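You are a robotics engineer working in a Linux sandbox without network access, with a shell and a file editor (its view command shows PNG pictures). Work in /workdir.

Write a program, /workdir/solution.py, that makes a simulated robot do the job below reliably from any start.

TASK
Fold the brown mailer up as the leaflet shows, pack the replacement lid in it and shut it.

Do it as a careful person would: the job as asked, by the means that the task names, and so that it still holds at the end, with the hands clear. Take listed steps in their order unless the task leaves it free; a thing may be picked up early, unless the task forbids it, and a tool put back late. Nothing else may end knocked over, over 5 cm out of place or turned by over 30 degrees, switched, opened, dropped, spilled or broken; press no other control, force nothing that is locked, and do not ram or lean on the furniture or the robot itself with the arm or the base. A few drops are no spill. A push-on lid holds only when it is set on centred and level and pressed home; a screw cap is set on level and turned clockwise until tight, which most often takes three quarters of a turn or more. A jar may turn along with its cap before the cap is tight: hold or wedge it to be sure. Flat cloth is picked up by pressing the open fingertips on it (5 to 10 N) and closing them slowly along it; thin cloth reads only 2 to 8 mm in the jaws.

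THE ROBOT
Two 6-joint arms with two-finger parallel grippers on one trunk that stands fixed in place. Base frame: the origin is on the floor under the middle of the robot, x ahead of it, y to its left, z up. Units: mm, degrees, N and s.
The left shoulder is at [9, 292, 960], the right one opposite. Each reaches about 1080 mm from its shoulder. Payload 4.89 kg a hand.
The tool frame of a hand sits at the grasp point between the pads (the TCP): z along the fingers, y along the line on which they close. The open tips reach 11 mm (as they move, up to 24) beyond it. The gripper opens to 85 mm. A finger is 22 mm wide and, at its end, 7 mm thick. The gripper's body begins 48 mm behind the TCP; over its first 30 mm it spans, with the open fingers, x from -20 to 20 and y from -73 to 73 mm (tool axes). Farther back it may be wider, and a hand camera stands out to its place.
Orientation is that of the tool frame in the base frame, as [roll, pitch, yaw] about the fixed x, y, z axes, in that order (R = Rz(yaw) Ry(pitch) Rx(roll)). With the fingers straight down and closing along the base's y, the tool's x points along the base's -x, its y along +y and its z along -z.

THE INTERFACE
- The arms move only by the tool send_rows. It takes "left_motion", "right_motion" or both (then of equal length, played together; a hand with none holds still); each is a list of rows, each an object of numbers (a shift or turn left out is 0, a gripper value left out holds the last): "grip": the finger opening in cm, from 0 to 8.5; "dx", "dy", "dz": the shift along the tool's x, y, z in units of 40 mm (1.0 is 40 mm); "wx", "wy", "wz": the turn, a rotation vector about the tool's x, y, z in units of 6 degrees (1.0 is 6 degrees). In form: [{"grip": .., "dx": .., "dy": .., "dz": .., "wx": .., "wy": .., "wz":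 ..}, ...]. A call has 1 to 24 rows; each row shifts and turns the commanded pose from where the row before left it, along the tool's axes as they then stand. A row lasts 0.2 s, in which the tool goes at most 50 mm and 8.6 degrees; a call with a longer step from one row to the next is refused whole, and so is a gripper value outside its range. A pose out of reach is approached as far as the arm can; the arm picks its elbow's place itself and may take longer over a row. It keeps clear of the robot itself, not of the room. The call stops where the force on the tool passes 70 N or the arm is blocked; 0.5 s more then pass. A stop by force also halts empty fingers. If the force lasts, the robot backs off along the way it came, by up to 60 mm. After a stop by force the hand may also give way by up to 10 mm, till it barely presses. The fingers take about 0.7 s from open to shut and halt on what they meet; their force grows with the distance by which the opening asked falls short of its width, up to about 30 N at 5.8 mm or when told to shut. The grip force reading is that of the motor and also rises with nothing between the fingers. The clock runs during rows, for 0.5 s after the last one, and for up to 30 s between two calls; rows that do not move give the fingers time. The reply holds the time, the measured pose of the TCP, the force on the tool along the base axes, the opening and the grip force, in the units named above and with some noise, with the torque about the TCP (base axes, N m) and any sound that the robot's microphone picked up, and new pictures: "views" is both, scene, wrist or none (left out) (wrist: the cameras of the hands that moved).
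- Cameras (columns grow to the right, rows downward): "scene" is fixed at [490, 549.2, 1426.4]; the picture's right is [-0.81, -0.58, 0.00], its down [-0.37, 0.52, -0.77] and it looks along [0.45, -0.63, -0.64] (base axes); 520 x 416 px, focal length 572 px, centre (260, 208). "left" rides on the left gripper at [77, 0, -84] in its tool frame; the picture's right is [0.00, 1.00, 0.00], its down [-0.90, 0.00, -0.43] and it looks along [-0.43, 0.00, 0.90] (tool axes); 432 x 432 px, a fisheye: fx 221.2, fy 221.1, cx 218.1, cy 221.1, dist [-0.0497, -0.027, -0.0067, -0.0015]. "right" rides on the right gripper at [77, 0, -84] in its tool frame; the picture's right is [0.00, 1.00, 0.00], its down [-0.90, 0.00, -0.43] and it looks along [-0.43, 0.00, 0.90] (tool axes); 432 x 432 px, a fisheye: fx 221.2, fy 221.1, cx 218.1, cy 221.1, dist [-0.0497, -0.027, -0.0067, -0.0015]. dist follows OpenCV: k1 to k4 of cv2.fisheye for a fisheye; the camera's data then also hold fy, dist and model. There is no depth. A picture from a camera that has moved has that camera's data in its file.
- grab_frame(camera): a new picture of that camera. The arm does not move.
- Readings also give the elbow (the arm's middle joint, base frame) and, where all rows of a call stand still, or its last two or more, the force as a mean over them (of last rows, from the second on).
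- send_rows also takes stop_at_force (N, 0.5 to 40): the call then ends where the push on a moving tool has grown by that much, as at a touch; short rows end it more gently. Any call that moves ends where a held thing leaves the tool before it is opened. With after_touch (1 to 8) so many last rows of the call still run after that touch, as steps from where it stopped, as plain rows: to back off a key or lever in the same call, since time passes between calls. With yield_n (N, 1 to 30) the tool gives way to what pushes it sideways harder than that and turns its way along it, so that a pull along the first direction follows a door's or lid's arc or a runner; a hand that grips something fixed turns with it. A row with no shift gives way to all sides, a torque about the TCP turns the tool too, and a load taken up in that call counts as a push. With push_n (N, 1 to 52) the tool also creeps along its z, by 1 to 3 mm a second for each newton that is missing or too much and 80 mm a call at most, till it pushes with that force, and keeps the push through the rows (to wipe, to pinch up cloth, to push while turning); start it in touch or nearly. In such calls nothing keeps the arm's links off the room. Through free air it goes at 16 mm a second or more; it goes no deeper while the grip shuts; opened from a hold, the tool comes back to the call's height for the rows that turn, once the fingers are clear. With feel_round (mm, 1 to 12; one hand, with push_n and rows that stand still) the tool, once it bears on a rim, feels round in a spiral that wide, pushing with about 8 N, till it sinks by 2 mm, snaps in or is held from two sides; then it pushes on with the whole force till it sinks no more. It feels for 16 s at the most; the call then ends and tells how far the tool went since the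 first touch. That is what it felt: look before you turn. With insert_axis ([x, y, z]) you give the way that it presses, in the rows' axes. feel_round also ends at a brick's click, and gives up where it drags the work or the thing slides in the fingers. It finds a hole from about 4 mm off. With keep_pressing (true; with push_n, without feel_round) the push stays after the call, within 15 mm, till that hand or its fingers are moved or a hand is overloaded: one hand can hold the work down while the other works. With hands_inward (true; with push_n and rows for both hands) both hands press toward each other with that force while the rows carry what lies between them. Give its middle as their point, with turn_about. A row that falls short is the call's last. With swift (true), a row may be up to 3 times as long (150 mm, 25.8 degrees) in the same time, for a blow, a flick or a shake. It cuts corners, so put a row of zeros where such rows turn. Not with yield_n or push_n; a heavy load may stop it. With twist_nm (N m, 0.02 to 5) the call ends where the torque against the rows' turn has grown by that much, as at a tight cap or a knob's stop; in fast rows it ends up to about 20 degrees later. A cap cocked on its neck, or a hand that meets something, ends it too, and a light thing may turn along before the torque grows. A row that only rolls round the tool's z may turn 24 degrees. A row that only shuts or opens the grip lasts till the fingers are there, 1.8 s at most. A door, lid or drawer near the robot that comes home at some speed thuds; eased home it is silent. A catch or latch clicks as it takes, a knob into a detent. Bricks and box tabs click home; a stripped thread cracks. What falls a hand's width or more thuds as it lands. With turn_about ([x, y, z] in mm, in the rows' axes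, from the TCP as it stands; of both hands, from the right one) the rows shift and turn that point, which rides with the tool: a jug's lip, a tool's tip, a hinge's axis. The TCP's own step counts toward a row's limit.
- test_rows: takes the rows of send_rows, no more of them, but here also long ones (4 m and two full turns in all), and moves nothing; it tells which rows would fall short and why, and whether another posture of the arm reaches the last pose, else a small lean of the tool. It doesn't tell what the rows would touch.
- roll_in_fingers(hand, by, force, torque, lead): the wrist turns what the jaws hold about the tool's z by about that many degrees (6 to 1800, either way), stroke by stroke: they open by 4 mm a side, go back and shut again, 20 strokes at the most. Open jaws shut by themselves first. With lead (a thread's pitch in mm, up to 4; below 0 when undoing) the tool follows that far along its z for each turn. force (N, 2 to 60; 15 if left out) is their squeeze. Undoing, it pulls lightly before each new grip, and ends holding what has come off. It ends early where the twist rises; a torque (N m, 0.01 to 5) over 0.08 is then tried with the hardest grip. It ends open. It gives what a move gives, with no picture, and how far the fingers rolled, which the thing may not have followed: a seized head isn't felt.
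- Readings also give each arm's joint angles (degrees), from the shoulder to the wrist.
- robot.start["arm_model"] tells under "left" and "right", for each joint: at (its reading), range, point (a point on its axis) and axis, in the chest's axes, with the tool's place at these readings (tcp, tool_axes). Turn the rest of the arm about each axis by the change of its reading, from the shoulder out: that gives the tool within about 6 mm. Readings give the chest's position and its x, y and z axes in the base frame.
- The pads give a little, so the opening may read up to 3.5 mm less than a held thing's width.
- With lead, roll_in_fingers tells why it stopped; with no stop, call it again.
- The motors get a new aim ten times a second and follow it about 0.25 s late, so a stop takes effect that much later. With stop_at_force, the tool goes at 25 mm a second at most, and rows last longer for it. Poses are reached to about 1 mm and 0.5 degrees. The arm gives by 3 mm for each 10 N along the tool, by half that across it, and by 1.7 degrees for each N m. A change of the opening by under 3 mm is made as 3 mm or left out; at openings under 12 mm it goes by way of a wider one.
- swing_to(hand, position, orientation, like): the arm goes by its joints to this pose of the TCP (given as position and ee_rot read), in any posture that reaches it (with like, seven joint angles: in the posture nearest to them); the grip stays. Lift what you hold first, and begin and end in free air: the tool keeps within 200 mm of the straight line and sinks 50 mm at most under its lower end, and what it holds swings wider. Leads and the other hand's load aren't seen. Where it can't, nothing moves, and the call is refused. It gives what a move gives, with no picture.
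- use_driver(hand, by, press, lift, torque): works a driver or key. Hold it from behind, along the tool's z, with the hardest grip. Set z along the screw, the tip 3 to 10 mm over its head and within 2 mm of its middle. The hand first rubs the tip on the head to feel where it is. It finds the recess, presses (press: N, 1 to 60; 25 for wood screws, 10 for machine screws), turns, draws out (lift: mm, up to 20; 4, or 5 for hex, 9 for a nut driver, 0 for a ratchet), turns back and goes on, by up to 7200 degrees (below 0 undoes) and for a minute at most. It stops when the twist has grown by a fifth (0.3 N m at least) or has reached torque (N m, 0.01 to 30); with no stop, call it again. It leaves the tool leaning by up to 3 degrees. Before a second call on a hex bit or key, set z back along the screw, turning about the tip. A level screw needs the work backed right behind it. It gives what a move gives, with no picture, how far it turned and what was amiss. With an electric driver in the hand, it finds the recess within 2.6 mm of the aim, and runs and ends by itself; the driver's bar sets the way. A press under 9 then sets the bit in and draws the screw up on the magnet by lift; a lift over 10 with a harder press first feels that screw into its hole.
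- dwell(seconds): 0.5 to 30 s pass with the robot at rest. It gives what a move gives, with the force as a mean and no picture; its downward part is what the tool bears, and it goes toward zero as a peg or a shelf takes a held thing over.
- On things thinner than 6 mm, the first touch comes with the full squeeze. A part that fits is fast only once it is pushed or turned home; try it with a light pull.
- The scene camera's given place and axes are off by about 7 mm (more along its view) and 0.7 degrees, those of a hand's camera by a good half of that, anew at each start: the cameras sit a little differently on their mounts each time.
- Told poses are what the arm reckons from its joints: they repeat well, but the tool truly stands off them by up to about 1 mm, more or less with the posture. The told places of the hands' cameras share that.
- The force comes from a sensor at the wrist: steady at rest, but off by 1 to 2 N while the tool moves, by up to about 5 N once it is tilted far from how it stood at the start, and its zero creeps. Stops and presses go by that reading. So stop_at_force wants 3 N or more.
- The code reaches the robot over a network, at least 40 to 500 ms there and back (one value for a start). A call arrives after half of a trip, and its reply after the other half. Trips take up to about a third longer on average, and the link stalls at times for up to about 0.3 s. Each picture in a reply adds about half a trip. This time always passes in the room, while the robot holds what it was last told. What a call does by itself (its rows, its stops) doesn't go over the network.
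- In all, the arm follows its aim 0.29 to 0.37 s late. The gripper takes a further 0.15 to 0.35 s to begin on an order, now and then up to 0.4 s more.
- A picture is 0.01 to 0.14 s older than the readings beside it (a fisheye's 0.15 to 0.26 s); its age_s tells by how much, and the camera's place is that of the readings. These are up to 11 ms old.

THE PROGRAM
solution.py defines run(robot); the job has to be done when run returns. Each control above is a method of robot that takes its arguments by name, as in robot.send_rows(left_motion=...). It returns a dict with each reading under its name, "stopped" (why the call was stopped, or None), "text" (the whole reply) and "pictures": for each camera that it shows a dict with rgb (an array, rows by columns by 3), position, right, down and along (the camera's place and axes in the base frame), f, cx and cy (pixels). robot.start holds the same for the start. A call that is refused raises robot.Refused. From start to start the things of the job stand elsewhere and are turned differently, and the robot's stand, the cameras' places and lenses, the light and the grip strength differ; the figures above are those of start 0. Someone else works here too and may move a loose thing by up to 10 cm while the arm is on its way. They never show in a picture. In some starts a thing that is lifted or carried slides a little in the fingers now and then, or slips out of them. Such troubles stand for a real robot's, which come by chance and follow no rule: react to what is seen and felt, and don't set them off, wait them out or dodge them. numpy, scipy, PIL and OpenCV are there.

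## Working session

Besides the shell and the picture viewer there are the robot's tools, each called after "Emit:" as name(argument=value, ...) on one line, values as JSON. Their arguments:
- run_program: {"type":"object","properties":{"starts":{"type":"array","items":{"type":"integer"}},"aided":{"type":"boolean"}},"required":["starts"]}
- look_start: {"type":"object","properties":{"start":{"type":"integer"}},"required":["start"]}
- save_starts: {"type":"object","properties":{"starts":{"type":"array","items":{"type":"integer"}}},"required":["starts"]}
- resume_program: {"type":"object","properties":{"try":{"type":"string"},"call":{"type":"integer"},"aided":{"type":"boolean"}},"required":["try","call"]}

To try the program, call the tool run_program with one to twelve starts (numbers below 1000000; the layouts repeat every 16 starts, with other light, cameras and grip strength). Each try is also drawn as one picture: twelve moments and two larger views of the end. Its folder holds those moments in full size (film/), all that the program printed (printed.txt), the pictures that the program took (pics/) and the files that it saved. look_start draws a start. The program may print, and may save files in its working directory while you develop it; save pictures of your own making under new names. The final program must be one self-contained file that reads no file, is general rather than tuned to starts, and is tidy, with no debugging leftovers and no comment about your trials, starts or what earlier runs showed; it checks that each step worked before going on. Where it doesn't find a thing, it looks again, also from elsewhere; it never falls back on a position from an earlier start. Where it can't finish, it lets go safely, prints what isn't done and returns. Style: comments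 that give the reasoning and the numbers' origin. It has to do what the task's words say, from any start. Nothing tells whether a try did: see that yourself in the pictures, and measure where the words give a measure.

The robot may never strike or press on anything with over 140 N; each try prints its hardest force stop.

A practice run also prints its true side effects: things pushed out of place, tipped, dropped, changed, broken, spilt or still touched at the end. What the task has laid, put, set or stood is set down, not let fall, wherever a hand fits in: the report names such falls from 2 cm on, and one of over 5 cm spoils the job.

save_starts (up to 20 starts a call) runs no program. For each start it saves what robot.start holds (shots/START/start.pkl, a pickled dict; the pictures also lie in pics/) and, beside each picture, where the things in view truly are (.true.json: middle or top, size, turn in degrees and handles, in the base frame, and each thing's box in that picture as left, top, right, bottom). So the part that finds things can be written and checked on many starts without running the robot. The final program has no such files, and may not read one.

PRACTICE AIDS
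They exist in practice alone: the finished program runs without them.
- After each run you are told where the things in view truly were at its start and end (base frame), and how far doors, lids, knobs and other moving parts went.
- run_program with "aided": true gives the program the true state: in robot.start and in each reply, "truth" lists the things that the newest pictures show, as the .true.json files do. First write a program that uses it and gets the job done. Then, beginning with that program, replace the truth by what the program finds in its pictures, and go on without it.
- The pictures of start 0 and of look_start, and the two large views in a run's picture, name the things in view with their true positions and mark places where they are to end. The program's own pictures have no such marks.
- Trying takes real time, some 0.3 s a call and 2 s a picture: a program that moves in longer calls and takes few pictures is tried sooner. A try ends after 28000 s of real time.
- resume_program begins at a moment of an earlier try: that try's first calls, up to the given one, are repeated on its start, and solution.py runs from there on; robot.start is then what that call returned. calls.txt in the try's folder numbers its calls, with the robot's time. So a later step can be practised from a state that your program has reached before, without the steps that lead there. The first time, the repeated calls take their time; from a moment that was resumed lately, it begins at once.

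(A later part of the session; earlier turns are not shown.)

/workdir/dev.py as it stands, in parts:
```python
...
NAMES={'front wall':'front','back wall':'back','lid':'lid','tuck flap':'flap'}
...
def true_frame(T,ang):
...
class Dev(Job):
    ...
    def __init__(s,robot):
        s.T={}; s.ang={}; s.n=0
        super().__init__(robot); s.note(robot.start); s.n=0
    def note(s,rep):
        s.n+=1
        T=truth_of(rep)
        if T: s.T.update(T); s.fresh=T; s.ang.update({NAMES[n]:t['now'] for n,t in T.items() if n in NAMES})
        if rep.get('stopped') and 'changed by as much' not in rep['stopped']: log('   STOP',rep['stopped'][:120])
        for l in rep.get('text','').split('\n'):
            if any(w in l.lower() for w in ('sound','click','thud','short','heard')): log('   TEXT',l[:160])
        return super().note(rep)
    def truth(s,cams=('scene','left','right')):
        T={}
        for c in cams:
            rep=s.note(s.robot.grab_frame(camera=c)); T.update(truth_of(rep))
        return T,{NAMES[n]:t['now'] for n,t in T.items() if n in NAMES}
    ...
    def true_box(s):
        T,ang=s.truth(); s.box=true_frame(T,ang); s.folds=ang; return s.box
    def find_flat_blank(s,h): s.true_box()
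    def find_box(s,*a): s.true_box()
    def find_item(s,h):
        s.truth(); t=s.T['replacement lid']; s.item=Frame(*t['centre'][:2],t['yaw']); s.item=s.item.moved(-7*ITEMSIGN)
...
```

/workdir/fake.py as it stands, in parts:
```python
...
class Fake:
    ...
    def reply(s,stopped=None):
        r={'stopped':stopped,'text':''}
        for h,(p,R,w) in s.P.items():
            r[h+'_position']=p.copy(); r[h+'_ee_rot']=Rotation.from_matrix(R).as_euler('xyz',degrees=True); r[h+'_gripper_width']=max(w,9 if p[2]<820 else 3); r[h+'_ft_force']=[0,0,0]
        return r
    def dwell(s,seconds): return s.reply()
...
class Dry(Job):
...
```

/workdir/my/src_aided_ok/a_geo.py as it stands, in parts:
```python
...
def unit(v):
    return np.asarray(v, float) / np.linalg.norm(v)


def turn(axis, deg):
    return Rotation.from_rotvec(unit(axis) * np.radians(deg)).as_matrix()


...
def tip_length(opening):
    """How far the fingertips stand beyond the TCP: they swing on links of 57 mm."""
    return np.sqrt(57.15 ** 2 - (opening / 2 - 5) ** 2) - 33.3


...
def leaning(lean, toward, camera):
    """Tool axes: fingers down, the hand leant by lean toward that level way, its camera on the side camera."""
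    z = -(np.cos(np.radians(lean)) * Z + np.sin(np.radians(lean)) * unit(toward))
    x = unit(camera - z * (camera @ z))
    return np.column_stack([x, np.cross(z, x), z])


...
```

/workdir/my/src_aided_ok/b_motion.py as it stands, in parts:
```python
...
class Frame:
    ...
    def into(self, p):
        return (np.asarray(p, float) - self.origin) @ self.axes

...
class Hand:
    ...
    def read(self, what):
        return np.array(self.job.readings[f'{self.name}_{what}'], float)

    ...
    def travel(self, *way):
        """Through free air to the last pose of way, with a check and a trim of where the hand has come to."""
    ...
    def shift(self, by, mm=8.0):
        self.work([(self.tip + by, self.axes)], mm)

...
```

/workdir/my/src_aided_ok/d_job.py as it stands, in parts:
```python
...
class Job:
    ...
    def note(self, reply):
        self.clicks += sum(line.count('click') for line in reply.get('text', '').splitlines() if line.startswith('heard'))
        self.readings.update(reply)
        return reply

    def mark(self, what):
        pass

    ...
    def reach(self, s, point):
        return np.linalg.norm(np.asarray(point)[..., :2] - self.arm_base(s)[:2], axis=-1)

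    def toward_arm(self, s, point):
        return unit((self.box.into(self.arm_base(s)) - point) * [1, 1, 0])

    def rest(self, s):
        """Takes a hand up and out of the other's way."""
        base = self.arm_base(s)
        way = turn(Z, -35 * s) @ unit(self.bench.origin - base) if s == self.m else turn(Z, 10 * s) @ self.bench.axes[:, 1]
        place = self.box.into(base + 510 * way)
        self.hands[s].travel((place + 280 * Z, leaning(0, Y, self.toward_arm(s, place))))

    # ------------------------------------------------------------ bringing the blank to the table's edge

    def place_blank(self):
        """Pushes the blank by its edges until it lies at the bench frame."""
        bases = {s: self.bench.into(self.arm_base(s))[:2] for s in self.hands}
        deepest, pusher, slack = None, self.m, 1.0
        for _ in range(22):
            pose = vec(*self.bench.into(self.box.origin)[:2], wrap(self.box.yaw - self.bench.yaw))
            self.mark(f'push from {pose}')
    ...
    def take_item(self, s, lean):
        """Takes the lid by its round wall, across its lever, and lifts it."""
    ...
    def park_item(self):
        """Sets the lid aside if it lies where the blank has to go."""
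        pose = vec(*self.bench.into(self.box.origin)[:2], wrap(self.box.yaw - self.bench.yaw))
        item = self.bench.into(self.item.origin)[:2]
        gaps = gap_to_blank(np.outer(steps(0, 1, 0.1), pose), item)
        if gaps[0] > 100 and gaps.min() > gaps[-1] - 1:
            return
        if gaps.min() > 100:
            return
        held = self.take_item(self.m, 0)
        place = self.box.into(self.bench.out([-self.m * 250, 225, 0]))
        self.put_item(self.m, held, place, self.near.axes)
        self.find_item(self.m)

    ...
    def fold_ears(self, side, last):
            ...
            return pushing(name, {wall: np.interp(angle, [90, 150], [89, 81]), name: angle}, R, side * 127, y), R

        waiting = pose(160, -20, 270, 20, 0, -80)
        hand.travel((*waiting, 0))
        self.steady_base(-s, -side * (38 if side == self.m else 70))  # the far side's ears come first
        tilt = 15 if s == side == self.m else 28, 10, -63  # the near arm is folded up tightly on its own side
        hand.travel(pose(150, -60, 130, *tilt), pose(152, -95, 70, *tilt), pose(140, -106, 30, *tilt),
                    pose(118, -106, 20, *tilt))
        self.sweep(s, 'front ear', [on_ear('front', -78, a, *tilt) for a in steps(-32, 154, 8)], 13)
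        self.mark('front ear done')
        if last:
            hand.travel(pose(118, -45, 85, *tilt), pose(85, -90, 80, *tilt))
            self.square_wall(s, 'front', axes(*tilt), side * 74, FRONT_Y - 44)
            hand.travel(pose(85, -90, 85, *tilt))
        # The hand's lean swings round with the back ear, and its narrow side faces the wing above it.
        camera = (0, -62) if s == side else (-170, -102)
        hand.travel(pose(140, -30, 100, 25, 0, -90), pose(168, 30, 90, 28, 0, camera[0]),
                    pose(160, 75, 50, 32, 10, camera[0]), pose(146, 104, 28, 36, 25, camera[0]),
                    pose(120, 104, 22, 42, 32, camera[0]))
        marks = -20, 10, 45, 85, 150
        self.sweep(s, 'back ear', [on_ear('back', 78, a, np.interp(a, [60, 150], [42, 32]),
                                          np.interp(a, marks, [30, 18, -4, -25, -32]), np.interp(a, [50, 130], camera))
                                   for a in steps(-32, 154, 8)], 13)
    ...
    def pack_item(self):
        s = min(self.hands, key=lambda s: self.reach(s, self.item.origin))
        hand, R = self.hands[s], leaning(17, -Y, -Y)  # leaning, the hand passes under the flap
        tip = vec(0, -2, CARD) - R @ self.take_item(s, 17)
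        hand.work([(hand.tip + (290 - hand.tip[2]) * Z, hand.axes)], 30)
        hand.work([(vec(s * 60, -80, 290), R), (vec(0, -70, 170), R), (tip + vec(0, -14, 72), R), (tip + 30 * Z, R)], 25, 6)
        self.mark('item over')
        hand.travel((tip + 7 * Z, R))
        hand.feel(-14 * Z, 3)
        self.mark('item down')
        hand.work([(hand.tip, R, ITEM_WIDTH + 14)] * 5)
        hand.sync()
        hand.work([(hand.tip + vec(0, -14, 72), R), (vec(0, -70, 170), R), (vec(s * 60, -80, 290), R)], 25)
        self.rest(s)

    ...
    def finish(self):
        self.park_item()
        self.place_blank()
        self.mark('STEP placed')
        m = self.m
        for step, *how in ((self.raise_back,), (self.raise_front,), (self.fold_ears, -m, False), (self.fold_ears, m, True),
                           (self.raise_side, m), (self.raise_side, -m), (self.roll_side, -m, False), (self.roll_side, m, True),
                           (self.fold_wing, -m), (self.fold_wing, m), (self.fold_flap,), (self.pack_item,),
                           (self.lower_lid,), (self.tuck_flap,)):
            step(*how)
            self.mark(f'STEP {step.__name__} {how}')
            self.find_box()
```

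```bash
cd /workdir && python - <<'EOF'
s=open('src/d_job.py').read()
s=s.replace("""    # ------------------------------------------------------------ bringing the blank""","""    # ------------------------------------------------------------ looking

    def look(self, s, eye, target, side):
        \"\"\"A picture from eye; the tool points along the line of sight, which keeps the fingers off the target.\"\"\"
        hand, z = self.hands[s], unit(target - eye)
        x = unit(side - z * (side @ z))
        hand.travel((eye - 77 * x + (84 + tip_length(hand.opening)) * z, np.column_stack([x, np.cross(z, x), z])))
        self.note(self.robot.dwell(seconds=0.5))  # a picture is up to 0.26 s older than its camera's place
        return View(hand.name, self.note(self.robot.grab_frame(camera=hand.name))['pictures'][hand.name])

    def look_down(self, s, point, height=350):
        \"\"\"From straight above a point, or as near to that as the arm gets with ease.\"\"\"
        toward, far = self.toward_arm(s, point), self.reach(s, self.box.out(point))
        eye = vec(*point[:2], height) + toward * (far - np.clip(far, 330, 760))
        return self.look(s, eye, eye - Z, toward)

    def look_at_box(self):
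        \"\"\"Two slanting pictures, from above the box's left and right.\"\"\"
        return [self.look(self.m, vec(x * self.m, 0, 372), vec(0, 10, 60), -Y) for x in (-130, 170)]

    # ------------------------------------------------------------ bringing the blank""")
open('src/d_job.py','w').write(s)
open('src/c_vision.py','w').write('''

# ---------------------------------------------------------------- seeing

class View:
    def __init__(self, name, picture):
        self.name, self.picture = name, picture
''')
s=open('dev.py').read()
s=s.replace("""    def find_flat_blank(s,h): s.true_box()
    def find_box(s,*a): s.true_box()
""","""    def record(s,tag,views):
        T,ang=s.truth(('scene',)); T=s.T; f=true_frame({k:v for k,v in T.items() if k in s.recent},s.ang)
        s.data.append(dict(tag=tag,views=[(v.name,v.picture) for v in views],box=(*f.origin[:2],f.yaw),prior=(*s.box.origin[:2],s.box.yaw),folds=dict(s.ang),fresh=[NAMES[k] for k in s.recent if k in NAMES],item=T.get('replacement lid')))
        pickle.dump(s.data,open('data.pkl','wb')); s.box=f
    def find_flat_blank(s,h):
        s.true_box(); s.recent=set(); s.record('flat',[s.look_down(h,vec(*MIDDLE,0))])
    def find_box(s,tag=''):
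        s.recent=set(); s.record(tag,s.look_at_box()); s.rest(s.m)
""")
s=s.replace("s.T={}; s.ang={}; s.n=0","s.T={}; s.ang={}; s.n=0; s.data=[]; s.recent=set()").replace("if T: s.T.update(T);","if T: s.recent|=set(T); s.T.update(T);")
open('dev.py','w').write(s)
s=open('src/d_job.py').read()
s=s.replace("""        self.mark('STEP placed')
        m = self.m
""","""        self.mark('STEP placed')
        m = self.m
        self.recent = set()
        self.record('calib', [self.look(m, vec(x, y, z), vec(x, y, 0), turn(Z, a) @ -Y) for x, y, z, a in ((0, 40, 330, 0), (0, 60, 300, -80), (0, 60, 260, 80))] + self.look_at_box())
        self.rest(m)
""").replace("            self.find_box()\n","            self.find_box(f'{step.__name__} {how}')\n")
s=s.replace("""        held = self.take_item(self.m, 0)
""","""        self.recent = set(); p = self.box.into(self.item.origin); self.record('item', [self.look_down(self.m, p, 330), self.look_down(self.m, p, 200)])
        held = self.take_item(self.m, 0)
""")
s=s.replace("""        hand, R = self.hands[s], leaning(17, -Y, -Y)""","""        self.recent = set(); p = self.box.into(self.item.origin); self.record('item', [self.look_down(s, p, 380), self.look_down(s, p, 200)]); self.hands[s].shift(180 * Z, 30)
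        hand, R = self.hands[s], leaning(17, -Y, -Y)""")
open('src/d_job.py','w').write(s)
EOF
cat > t1.py <<'EOF'
from fake import *
import fake
F={'front':89,'back':90,'lid':-7,'flap':3}
for s in (1,-1): F.update({('front ear',s):90,('back ear',s):90,('outer',s):48})
Fake.grab_frame=lambda s,camera: dict(s.reply(),pictures={camera:None})
for st in 'BA':
    j=Dry(st,F); j.limit=50
    j.look_at_box(); j.rest(-1); j.mark('box')
    j.folds={}
    [j.look(-1, vec(x, y, z), vec(x, y, 0), turn(Z, a) @ -Y) for x, y, z, a in ((0, 40, 330, 0), (0, 60, 300, -80), (0, 60, 260, 80))] + j.look_at_box(); j.mark('calib')
EOF
python t1.py
```

```text
B box :: 
B calib :: 
A box :: 
A calib :: 
```

Emit:
run_program(starts=[1,4,5], aided=true)

```text
start 1: the program ran to its end; ended at 1812 s after 890 calls; force stops 0; side effects: none; picture: runs/060_start1/film.png
truly, at the start (base frame, mm): brown mailer middle [730.0, -118.0, 741.0], turned -74.0 degrees; replacement lid middle [732.0, -416.0, 756.0], turned -124.0 degrees; brown mailer inside top [734.0, -117.0, 743.0], turned -74.0 degrees; brown mailer left inner wall middle [679.0, 62.0, 741.0], turned to 0.0 degrees (shut 90.0, open 0.0); brown mailer left front ear middle [618.0, -30.0, 741.0], turned to -0.0 degrees (shut 90.0, open 0.0); brown mailer left wall top middle [688.0, 31.0, 741.0], turned to 0.0 degrees (shut 90.0, open 0.0); brown mailer left outer wall middle [697.0, 0.0, 741.0], turned to -0.0 degrees (shut 90.0, open 0.0); brown mailer right front ear middle [680.0, -251.0, 741.0], turned to -0.0 degrees (shut 90.0, open 0.0); brown mailer left back ear middle [780.0, 16.0, 741.0], turned to 0.0 degrees (shut 90.0, open 0.0); brown mailer front wall middle [648.0, -141.0, 741.0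], turned to 0.0 degrees (shut 90.0, open 0.0); brown mailer back wall middle [812.0, -94.0, 741.0], turned to -0.0 degrees (shut 90.0, open 0.0); brown mailer left lid wing middle [866.0, 28.0, 741.0], turned to 0.0 degrees (shut 90.0, open 0.0)
truly, at the end (base frame, mm): brown mailer left wall top middle [662.0, 344.0, 799.0], turned to 93.3 degrees (shut 90.0, open 0.0); brown mailer left outer wall middle [662.0, 348.0, 771.0], turned to 89.5 degrees (shut 90.0, open 0.0); brown mailer left inner wall middle [662.0, 340.0, 771.0], turned to 86.0 degrees (shut 90.0, open 0.0); brown mailer left lid wing middle [662.0, 334.0, 776.0], turned to 96.6 degrees (shut 90.0, open 0.0); brown mailer lid middle [661.0, 254.0, 797.0], turned to 91.4 degrees (shut 90.0, open 0.0); brown mailer front wall middle [604.0, 255.0, 770.0], turned to 89.4 degrees (shut 90.0, open 0.0)
truly, parts that move: brown mailer left inner wall turns from 90 (shut) to 0 (open) degrees: 0 at the start, 0 to 101.6 on the way, 86 at the end; brown mailer left front ear turns from 90 (shut) to 0 (open) degrees: -0 at the start, -36.9 to 147.6 on the way, 89.5 at the end; brown mailer left wall top turns from 90 (shut) to 0 (open) degrees: 0 at the start, -0.1 to 99.4 on the way, 93.3 at the end; brown mailer left outer wall turns from 90 (shut) to 0 (open) degrees: -0 at the start, -0 to 90.5 on the way, 89.5 at the end; brown mailer right front ear turns from 90 (shut) to 0 (open) degrees: -0 at the start, -36.9 to 150.4 on the way, 89.5 at the end; brown mailer left back ear turns from 90 (shut) to 0 (open) degrees: 0 at the start, -45.2 to 157.2 on the way, 89.5 at the end; brown mailer front wall turns from 90 (shut) to 0 (open) degrees: 0 at the start, 0 to 149 on the way, 89.4 at the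 end; brown mailer back wall turns from 90 (shut) to 0 (open) degrees: -0 at the start, -0 to 151 on the way, 91 at the end

start 4: the program ran to its end; ended at 680 s after 401 calls; force stops 1, the hardest at 70 N; side effects: post box is still touched; picture: runs/060_start4/film.png
truly, at the start (base frame, mm): brown mailer middle [565.0, 548.0, 741.0], turned -54.0 degrees; brown mailer inside top [568.0, 551.0, 743.0], turned -54.0 degrees; brown mailer left front ear middle [430.0, 592.0, 741.0], turned to -0.0 degrees (shut 90.0, open 0.0); brown mailer left outer wall middle [494.0, 648.0, 741.0], turned to -0.0 degrees (shut 90.0, open 0.0); brown mailer left wall top middle [475.0, 674.0, 741.0], turned to 0.0 degrees (shut 90.0, open 0.0); brown mailer front wall middle [496.0, 499.0, 741.0], turned to 0.0 degrees (shut 90.0, open 0.0); brown mailer left inner wall middle [456.0, 700.0, 741.0], turned to 0.0 degrees (shut 90.0, open 0.0); brown mailer left back ear middle [567.0, 691.0, 741.0], turned to 0.0 degrees (shut 90.0, open 0.0); brown mailer back wall middle [635.0, 598.0, 741.0], turned to -0.0 degrees (shut 90.0, open 0.0); brown mailer right front ear middle [564.0, 406.0, 741.0], turned to -0.0 degrees (shut 90.0, open 0.0); brown mailer right outer wall middle [636.0, 449.0, 741.0], turned to -0.0 degrees (shut 90.0, open 0.0); brown mailer left lid wing middle [643.0, 731.0, 741.0], turned to 0.0 degrees (shut 90.0, open 0.0); brown mailer right wall top middle [655.0, 422.0, 741.0], turned to 0.0 degrees (shut 90.0, open 0.0); brown mailer right back ear middle [700.0, 504.0, 741.0], turned to 0.0 degrees (shut 90.0, open 0.0); brown mailer lid middle [703.0, 647.0, 741.0], turned to -0.0 degrees (shut 90.0, open 0.0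); brown mailer right inner wall middle [674.0, 396.0, 741.0], turned to 0.0 degrees (shut 90.0, open 0.0)
truly, at the end (base frame, mm): brown mailer middle [576.0, 360.0, 741.0], turned -45.0 degrees; replacement lid middle [930.0, 337.0, 756.0], turned -163.0 degrees; brown mailer inside top [579.0, 363.0, 743.0], turned -45.0 degrees; brown mailer right back ear middle [661.0, 321.0, 770.0], turned to 92.6 degrees (shut 90.0, open 0.0); brown mailer back wall middle [616.0, 401.0, 771.0], turned to 89.2 degrees (shut 90.0, open 0.0); brown mailer right front ear middle [619.0, 272.0, 770.0], turned to 83.0 degrees (shut 90.0, open 0.0); brown mailer left front ear middle [489.0, 401.0, 770.0], turned to 88.5 degrees (shut 90.0, open 0.0); brown mailer front wall middle [535.0, 320.0, 770.0], turned to 88.6 degrees (shut 90.0, open 0.0); brown mailer right outer wall middle [663.0, 274.0, 742.0], turned to 0.2 degrees (shut 90.0, open 0.0); brown mailer left outer wall middle [489.0, 446.0, 742.0], turned to 0.2 degrees (shut 90.0, open 0.0); brown mailer left wall top middle [466.0, 469.0, 742.0], turned to -0.0 degrees (shut 90.0, open 0.0); brown mailer left inner wall middle [443.0, 492.0, 742.0], turned to -0.0 degrees (shut 90.0, open 0.0); brown mailer lid middle [622.0, 408.0, 854.0], turned to -8.8 degrees (shut 90.0, open 0.0); brown mailer right wall top middle [686.0, 251.0, 742.0], turned to 0.1 degrees (shut 90.0, open 0.0); brown mailer right lid wing middle [696.0, 335.0, 855.0], turned to 0.0 degrees (shut 90.0, open 0.0); brown mailer left back ear middle [535.0, 446.0, 770.0], turned to 92.2 degrees (shut 90.0, open 0.0)
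truly, parts that move: brown mailer left front ear turns from 90 (shut) to 0 (open) degrees: -0 at the start, -48.3 to 149 on the way, 88.5 at the end; brown mailer left outer wall turns from 90 (shut) to 0 (open) degrees: -0 at the start, -0 to 0.3 on the way, 0.2 at the end; brown mailer left wall top turns from 90 (shut) to 0 (open) degrees: 0 at the start, 0 to 0 on the way, -0 at the end; brown mailer front wall turns from 90 (shut) to 0 (open) degrees: 0 at the start, 0 to 151.9 on the way, 88.6 at the end; brown mailer left inner wall turns from 90 (shut) to 0 (open) degrees: 0 at the start, 0 to 0 on the way, -0 at the end; brown mailer left back ear turns from 90 (shut) to 0 (open) degrees: 0 at the start, -48.4 to 154.9 on the way, 92.2 at the end; brown mailer back wall turns from 90 (shut) to 0 (open) degrees: -0 at the start, -0 to 151.9 on the way, 89.2 at the end; brown mailer right front ear turns from 90 (shut) to 0 (open) degrees: -0 at the start, -48.3 to 153.5 on the way, 83 at the end

start 5: the program ran to its end; ended at 1411 s after 857 calls; force stops 0; side effects: none; picture: runs/060_start5/film.png
truly, at the start (base frame, mm): brown mailer middle [488.0, 555.0, 741.0], turned -51.0 degrees; replacement lid middle [680.0, 354.0, 756.0], turned 130.0 degrees; brown mailer inside top [491.0, 557.0, 743.0], turned -51.0 degrees; brown mailer front wall middle [422.0, 501.0, 741.0], turned to -0.0 degrees (shut 90.0, open 0.0); brown mailer back wall middle [554.0, 609.0, 741.0], turned to -0.0 degrees (shut 90.0, open 0.0); brown mailer right outer wall middle [565.0, 460.0, 741.0], turned to -0.0 degrees (shut 90.0, open 0.0); brown mailer left outer wall middle [410.0, 649.0, 741.0], turned to -0.0 degrees (shut 90.0,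 open 0.0); brown mailer right front ear middle [495.0, 412.0, 741.0], turned to -0.0 degrees (shut 90.0, open 0.0); brown mailer right back ear middle [625.0, 519.0, 741.0], turned to 0.0 degrees (shut 90.0, open 0.0); brown mailer right wall top middle [586.0, 435.0, 741.0], turned to 0.0 degrees (shut 90.0, open 0.0); brown mailer left front ear middle [350.0, 590.0, 741.0], turned to -0.0 degrees (shut 90.0, open 0.0); brown mailer left back ear middle [480.0, 697.0, 741.0], turned to 0.0 degrees (shut 90.0, open 0.0); brown mailer left wall top middle [390.0, 675.0, 741.0], turned to 0.0 degrees (shut 90.0, open 0.0); brown mailer lid middle [619.0, 662.0, 741.0], turned to -0.0 degrees (shut 90.0, open 0.0); brown mailer right inner wall middle [606.0, 410.0, 741.0], turned to 0.0 degrees (shut 90.0, open 0.0); brown mailer right lid wing middle [685.0, 582.0, 741.0], turned to 0.0 degrees (shut 90.0, open 0.0)
truly, at the end (base frame, mm): brown mailer left wall top middle [533.0, 460.0, 799.0], turned to 91.9 degrees (shut 90.0, open 0.0); brown mailer left outer wall middle [531.0, 462.0, 771.0], turned to 89.5 degrees (shut 90.0, open 0.0); brown mailer left lid wing middle [541.0, 453.0, 776.0], turned to 95.7 degrees (shut 90.0, open 0.0); brown mailer lid middle [598.0, 397.0, 797.0], turned to 91.4 degrees (shut 90.0, open 0.0); brown mailer back wall middle [637.0, 437.0, 771.0], turned to 91.0 degrees (shut 90.0, open 0.0); brown mailer front wall middle [558.0, 356.0, 770.0], turned to 89.4 degrees (shut 90.0, open 0.0); leaflet middle [778.0, 915.0, 873.0], turned -26.0 degrees; brown mailer right wall top middle [662.0, 334.0, 800.0], turned to 89.8 degrees (shut 90.0, open 0.0)
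truly, parts that move: brown mailer front wall turns from 90 (shut) to 0 (open) degrees: -0 at the start, -0 to 147.1 on the way, 89.4 at the end; brown mailer back wall turns from 90 (shut) to 0 (open) degrees: -0 at the start, -0.1 to 151.7 on the way, 91 at the end; brown mailer right outer wall turns from 90 (shut) to 0 (open) degrees: -0 at the start, -0 to 90.4 on the way, 89.5 at the end; brown mailer left outer wall turns from 90 (shut) to 0 (open) degrees: -0 at the start, -0 to 90.4 on the way, 89.5 at the end; brown mailer right front ear turns from 90 (shut) to 0 (open) degrees: -0 at the start, -28.2 to 90.1 on the way, 89.5 at the end; brown mailer right back ear turns from 90 (shut) to 0 (open) degrees: 0 at the start, -47.8 to 91.5 on the way, 89.5 at the end; brown mailer right wall top turns from 90 (shut) to 0 (open) degrees: 0 at the start, 0 to 97.5 on the way, 89.8 at the end; brown mailer left front ear turns from 90 (shut) to 0 (open) degrees: -0 at the start, -28.2 to 146.8 on the way, 89.9 at the end
```

```bash
cd /workdir && ./logs 3 170 | grep -v "held thing left" | sed -E 's/\| l F.*//'; ls runs/06*/
```

```text
/workdir/runs/060_start1/
#16 push from [367.8 105.1  15.8]
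#33 push from [231.4  47.3  15.6]
#49 push from [183.5  32.4   3.9]
#68 push from [159.7  30.2  -0.4]
#85 push from [51.  15.3 -1. ]
#96 push from [16.  10.4 -1.2]
#107 push from [-1.   8.7 -0.8]
#121 push from [-0.   0.8  0. ]
#128 STEP placed: off [ 0.2 -0. ] -0.1 |  
#229 STEP raise_back []: off [-0.7 -1. ] 0.3 | Lbe=-23 back=88 flap=4 lid=-11 
#274 STEP raise_front []: off [-1.3  1. ] 0.3 | Lbe=-23 Lfe=-18 back=87 flap=4 front=89 lid=-11 
#325 STEP fold_ears [1, False]: off [-0.5 -2.2] -1.2 | Lbe=-23 Lfe=-18 flap=4 front=80 lid=-11 
#399 STEP fold_ears [-1, True]: off [-1.4 -1.4] -0.7 | Lbe=92 Lfe=88 back=89 flap=4 front=86 lid=-11 
#436 STEP raise_side [-1]: off [-0.9  0.7] -0.7 | Lbe=92 Lfe=88 Lo=45 back=89 flap=4 front=86 lid=-11 
#478 STEP raise_side [1]: off [-0.3  0.1] 0.6 | Lbe=92 Lfe=85 Lo=45 back=88 flap=4 front=86 lid=-11 
   TEXT heard: click, click
#534 pressed 2: off [ 0.1 -1. ] 0.3 | Lbe=92 Lfe=84 Lo=45 Rbe=90 Rfe=90 Ri=86 Ro=90 Rt=94 back=88 front=86 lid=-11 
#548 STEP roll_side [1, False]: off [ 0.  -0.8] 0.4 | Lbe=92 Lfe=83 Lo=43 back=88 flap=4 front=88 lid=-11 
   TEXT heard: click, click
#603 pressed 2: off [-0.2 -0.7] -0.2 | Lbe=90 Lfe=90 Li=86 Lo=90 Lt=95 Rbe=90 Rfe=90 Ri=87 Ro=90 Rt=93 back=89 front=89 lid=-11 
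#621 STEP roll_side [-1, True]: off [-0.2 -0.5] -0.2 | Li=86 Lo=90 Lt=94 back=89 flap=4 front=89 lid=-11 
#670 STEP fold_wing [1]: off [ 0.5 -0.3] 0.0 | Li=86 Lo=90 Lt=94 back=90 flap=4 front=90 lid=-10 
#714 STEP fold_wing [-1]: off [-0.9 -0.1] -0.2 | Li=86 Lo=90 Lt=93 Lw=97 back=90 flap=4 front=90 lid=-9 
#761 STEP fold_flap []: off [ 0.8 -1.5] 0.2 | Li=86 Lo=90 Lt=93 Lw=97 flap=54 front=90 lid=-6 
#808 STEP pack_item []: off [-0.1 -0.2] -0.0 | Li=86 Lo=90 Lt=93 Lw=97 flap=54 front=90 lid=-6 
#835 STEP lower_lid []: off [0.  3.6] -0.0 | Li=86 Lo=90 Lt=93 Lw=97 Ri=88 Ro=90 Rt=91 Rw=94 back=91 flap=66 front=90 lid=45 
#866 pressed [-1.  -0.2 -3.9]: off [-0.2  1. ] -0.1 | Li=86 Lo=90 Lt=93 Lw=97 Ri=88 Ro=90 Rt=91 Rw=94 back=91 flap=88 front=89 lid=91 
#878 STEP tuck_flap []: off [-0.2  0.7] -0.2 | Li=86 Lo=90 Lt=93 Lw=97 flap=88 front=89 lid=91 
/workdir/runs/060_start4/
#34 push from [-143.1  124.7   -9.3]
#50 push from [-53.8  98.8 -10.2]
#63 push from [ -6.8  85.2 -10.6]
#80 push from [-3.6  2.8 -1.2]
#97 push from [-1.8  0.5  0.2]
#104 STEP placed: off [ 0.1 -0.1] -0.0 |  
#201 STEP raise_back []: off [-0.   0.1] 0.4 | Lbe=-25 back=88 flap=3 lid=-9 
#244 STEP raise_front []: off [-0.3  0.9] 0.3 | Lbe=-25 Lfe=-25 Rfe=-25 back=88 flap=3 front=90 lid=-9 
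#299 STEP fold_ears [1, False]: off [-0.5 -1. ] -0.5 | Lbe=-25 Lfe=-25 back=77 flap=3 front=81 lid=-9 
#373 STEP fold_ears [-1, True]: off [-0.  -0.6] 0.1 | Lbe=92 Lfe=88 back=90 flap=3 front=89 lid=-9 
   STOP stopped in row 6 (left hand): the force on the tool passed its limit at 70 N (the readings are from after the stop); the
TROUBLE the left hand was stopped: stopped in row 6 (left hand): the force on the tool passed its limit at 70 N (the readings are from after the stop); the commanded pose
#401 trouble: off [ 0.2 -0.1] 0.0 | Lbe=92 Lfe=88 Rbe=93 Rfe=83 back=89 front=89 lid=-9 
/workdir/runs/060_start5/
#39 push from [-202.3   74.6   -5.8]
#55 push from [-49.8  41.   -5.3]
#67 push from [-31.2   2.1   0.5]
#83 push from [-13.9  -0.7  -0.1]
#90 STEP placed: off [0.2 0.1] 0.1 |  
#194 STEP raise_back []: off [-0.2  0.5] 0.5 | Lbe=-24 back=88 flap=3 lid=-9 
#239 STEP raise_front []: off [-0.2  1. ] 0.6 | Lbe=-24 Lfe=-14 Rfe=-14 back=88 flap=3 front=88 lid=-9 
#289 STEP fold_ears [1, False]: off [-0.7 -0.7] -0.7 | Lbe=-24 Lfe=-14 Rbe=92 back=77 flap=3 front=79 lid=-9 
#357 STEP fold_ears [-1, True]: off [ 0.6 -0.2] 0.0 | Lbe=91 Lfe=87 back=90 flap=3 front=86 lid=-9 
#401 STEP raise_side [-1]: off [0.1 0.7] -0.3 | Lbe=91 Lfe=87 Lo=48 back=89 flap=3 front=86 lid=-9 
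#445 STEP raise_side [1]: off [ 0.4 -0. ] 0.4 | Lbe=91 Lfe=86 Lo=48 back=89 flap=3 front=85 lid=-9 
   TEXT heard: click, click
#502 pressed 2: off [ 1.5 -1. ] 0.7 | Lbe=91 Lfe=84 Lo=48 Rbe=90 Rfe=90 Ri=87 Ro=90 Rt=93 back=89 front=86 lid=-9 
#517 STEP roll_side [1, False]: off [0.7 0.1] 0.8 | Lbe=91 Lfe=84 Lo=46 Rt=93 back=89 flap=3 front=88 lid=-9 
   TEXT heard: click, click
#573 pressed 2: off [ 0.6 -0.9] -0.1 | Lbe=90 Lfe=90 Li=87 Lo=90 Lt=93 Rfe=90 Ri=88 Ro=90 Rt=92 back=89 flap=3 front=89 lid=-9 
#589 STEP roll_side [-1, True]: off [ 0.3 -1.2] -0.2 | Li=87 Lo=90 Lt=92 Rt=91 back=89 flap=3 front=89 lid=-9 
#631 STEP fold_wing [1]: off [-0.3  0.2] -0.0 | Li=87 Lo=90 Lt=92 Rt=91 Rw=94 back=90 flap=3 front=90 lid=-9 
#674 STEP fold_wing [-1]: off [ 0.2 -0.1] -0.0 | Lo=90 Lt=92 Lw=96 Rt=91 Rw=94 back=90 flap=3 front=90 lid=-8 
#725 STEP fold_flap []: off [-0.1  0.5] -0.0 | Li=87 Lo=90 Lt=92 Lw=96 Ri=90 Rt=90 Rw=94 back=91 flap=55 front=90 lid=-5 
   TEXT left hand out of reach, approached as far as the arm can: row 6 (row 6: joint 3 at its end (1 is at the shoulder); short by 17.0 mm and 0.0 degrees)
#775 STEP pack_item []: off [0.4 0.4] -0.1 | Li=87 Lo=90 Lt=92 Lw=96 Ri=90 Rt=90 Rw=94 back=91 flap=55 front=90 lid=-6 
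#799 STEP lower_lid []: off [-0.1  3.4] 0.0 | Li=87 Lo=90 Lt=92 Lw=96 Ri=90 Ro=90 Rt=90 Rw=94 back=91 flap=67 front=90 lid=45 
#833 pressed [-0.4  0.8 -4.2]: off [0.2 1.2] 0.1 | Lbe=90 Li=87 Lo=90 Lt=92 Lw=96 Ri=90 Ro=90 Rt=90 Rw=94 back=91 flap=88 front=89 lid=91 
#843 STEP tuck_flap []: off [0.2 1.2] 0.1 | Lbe=90 Li=87 Lo=90 Lt=92 Lw=96 Rt=90 back=91 flap=88 front=89 lid=91 
runs/060_start1/:
calls.txt
data.pkl
film
film.png
log.txt
pics
printed.txt
solution.py

runs/060_start4/:
calls.txt
data.pkl
film
film.png
log.txt
pics
printed.txt
solution.py

runs/060_start5/:
calls.txt
data.pkl
film
film.png
log.txt
pics
printed.txt
solution.py
```

```bash
cd /workdir && ls -la . src && wc -l src/*.py dev.py
```

```text
.:
total 112
drwxr-xr-x  9 agent agent 4096 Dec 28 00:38 .
drwxr-xr-x 22 root  root  4096 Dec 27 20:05 ..
drwxr-xr-x  2 agent agent 4096 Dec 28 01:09 __pycache__
-rw-r--r--  1 agent agent  792 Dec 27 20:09 cam.py
-rw-r--r--  1 agent agent 4200 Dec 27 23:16 chk.py
-rw-r--r--  1 agent agent 4825 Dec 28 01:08 dev.py
-rw-r--r--  1 agent agent 3911 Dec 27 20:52 devlib.py
-rw-r--r--  1 agent agent 3815 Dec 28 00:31 fake.py
-rw-r--r--  1 agent agent 2067 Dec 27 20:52 kin.py
-rwxr-xr-x  1 agent agent   95 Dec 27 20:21 lastlog
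-rwxr-xr-x  1 agent agent  159 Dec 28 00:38 logs
drwxr-xr-x  3 agent agent 4096 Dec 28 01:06 my
-rw-r--r--  1 agent agent  583 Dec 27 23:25 o1.txt
-rw-r--r--  1 agent agent  594 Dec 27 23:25 o2.txt
drwxr-xr-x  2 agent agent 4096 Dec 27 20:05 pics
drwxr-xr-x 63 agent agent 4096 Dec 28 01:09 runs
-rw-r--r--  1 agent agent  809 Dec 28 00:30 sheet.py
drwxr-xr-x 18 agent agent 4096 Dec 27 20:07 shots
-rw-r--r--  1 agent agent  292 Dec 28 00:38 solution.py
drwxr-xr-x  2 agent agent 4096 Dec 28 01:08 src
drwxr-xr-x  3 agent agent 4096 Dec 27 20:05 start0
-rw-r--r--  1 agent agent  503 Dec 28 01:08 t1.py
-rw-r--r--  1 agent agent  379 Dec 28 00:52 t2.py
-rw-r--r--  1 agent agent  475 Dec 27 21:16 t3.py

src:
total 68
drwxr-xr-x 2 agent agent  4096 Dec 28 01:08 .
drwxr-xr-x 9 agent agent  4096 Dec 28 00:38 ..
-rw-r--r-- 1 agent agent  5337 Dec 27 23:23 a_geo.py
-rw-r--r-- 1 agent agent  4596 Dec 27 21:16 b2_push.py
-rw-r--r-- 1 agent agent  5935 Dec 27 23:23 b_motion.py
-rw-r--r-- 1 agent agent   176 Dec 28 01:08 c_vision.py
-rw-r--r-- 1 agent agent 31969 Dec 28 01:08 d_job.py
  139 src/a_geo.py
   99 src/b2_push.py
  145 src/b_motion.py
    7 src/c_vision.py
  637 src/d_job.py
   83 dev.py
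 1110 total
```

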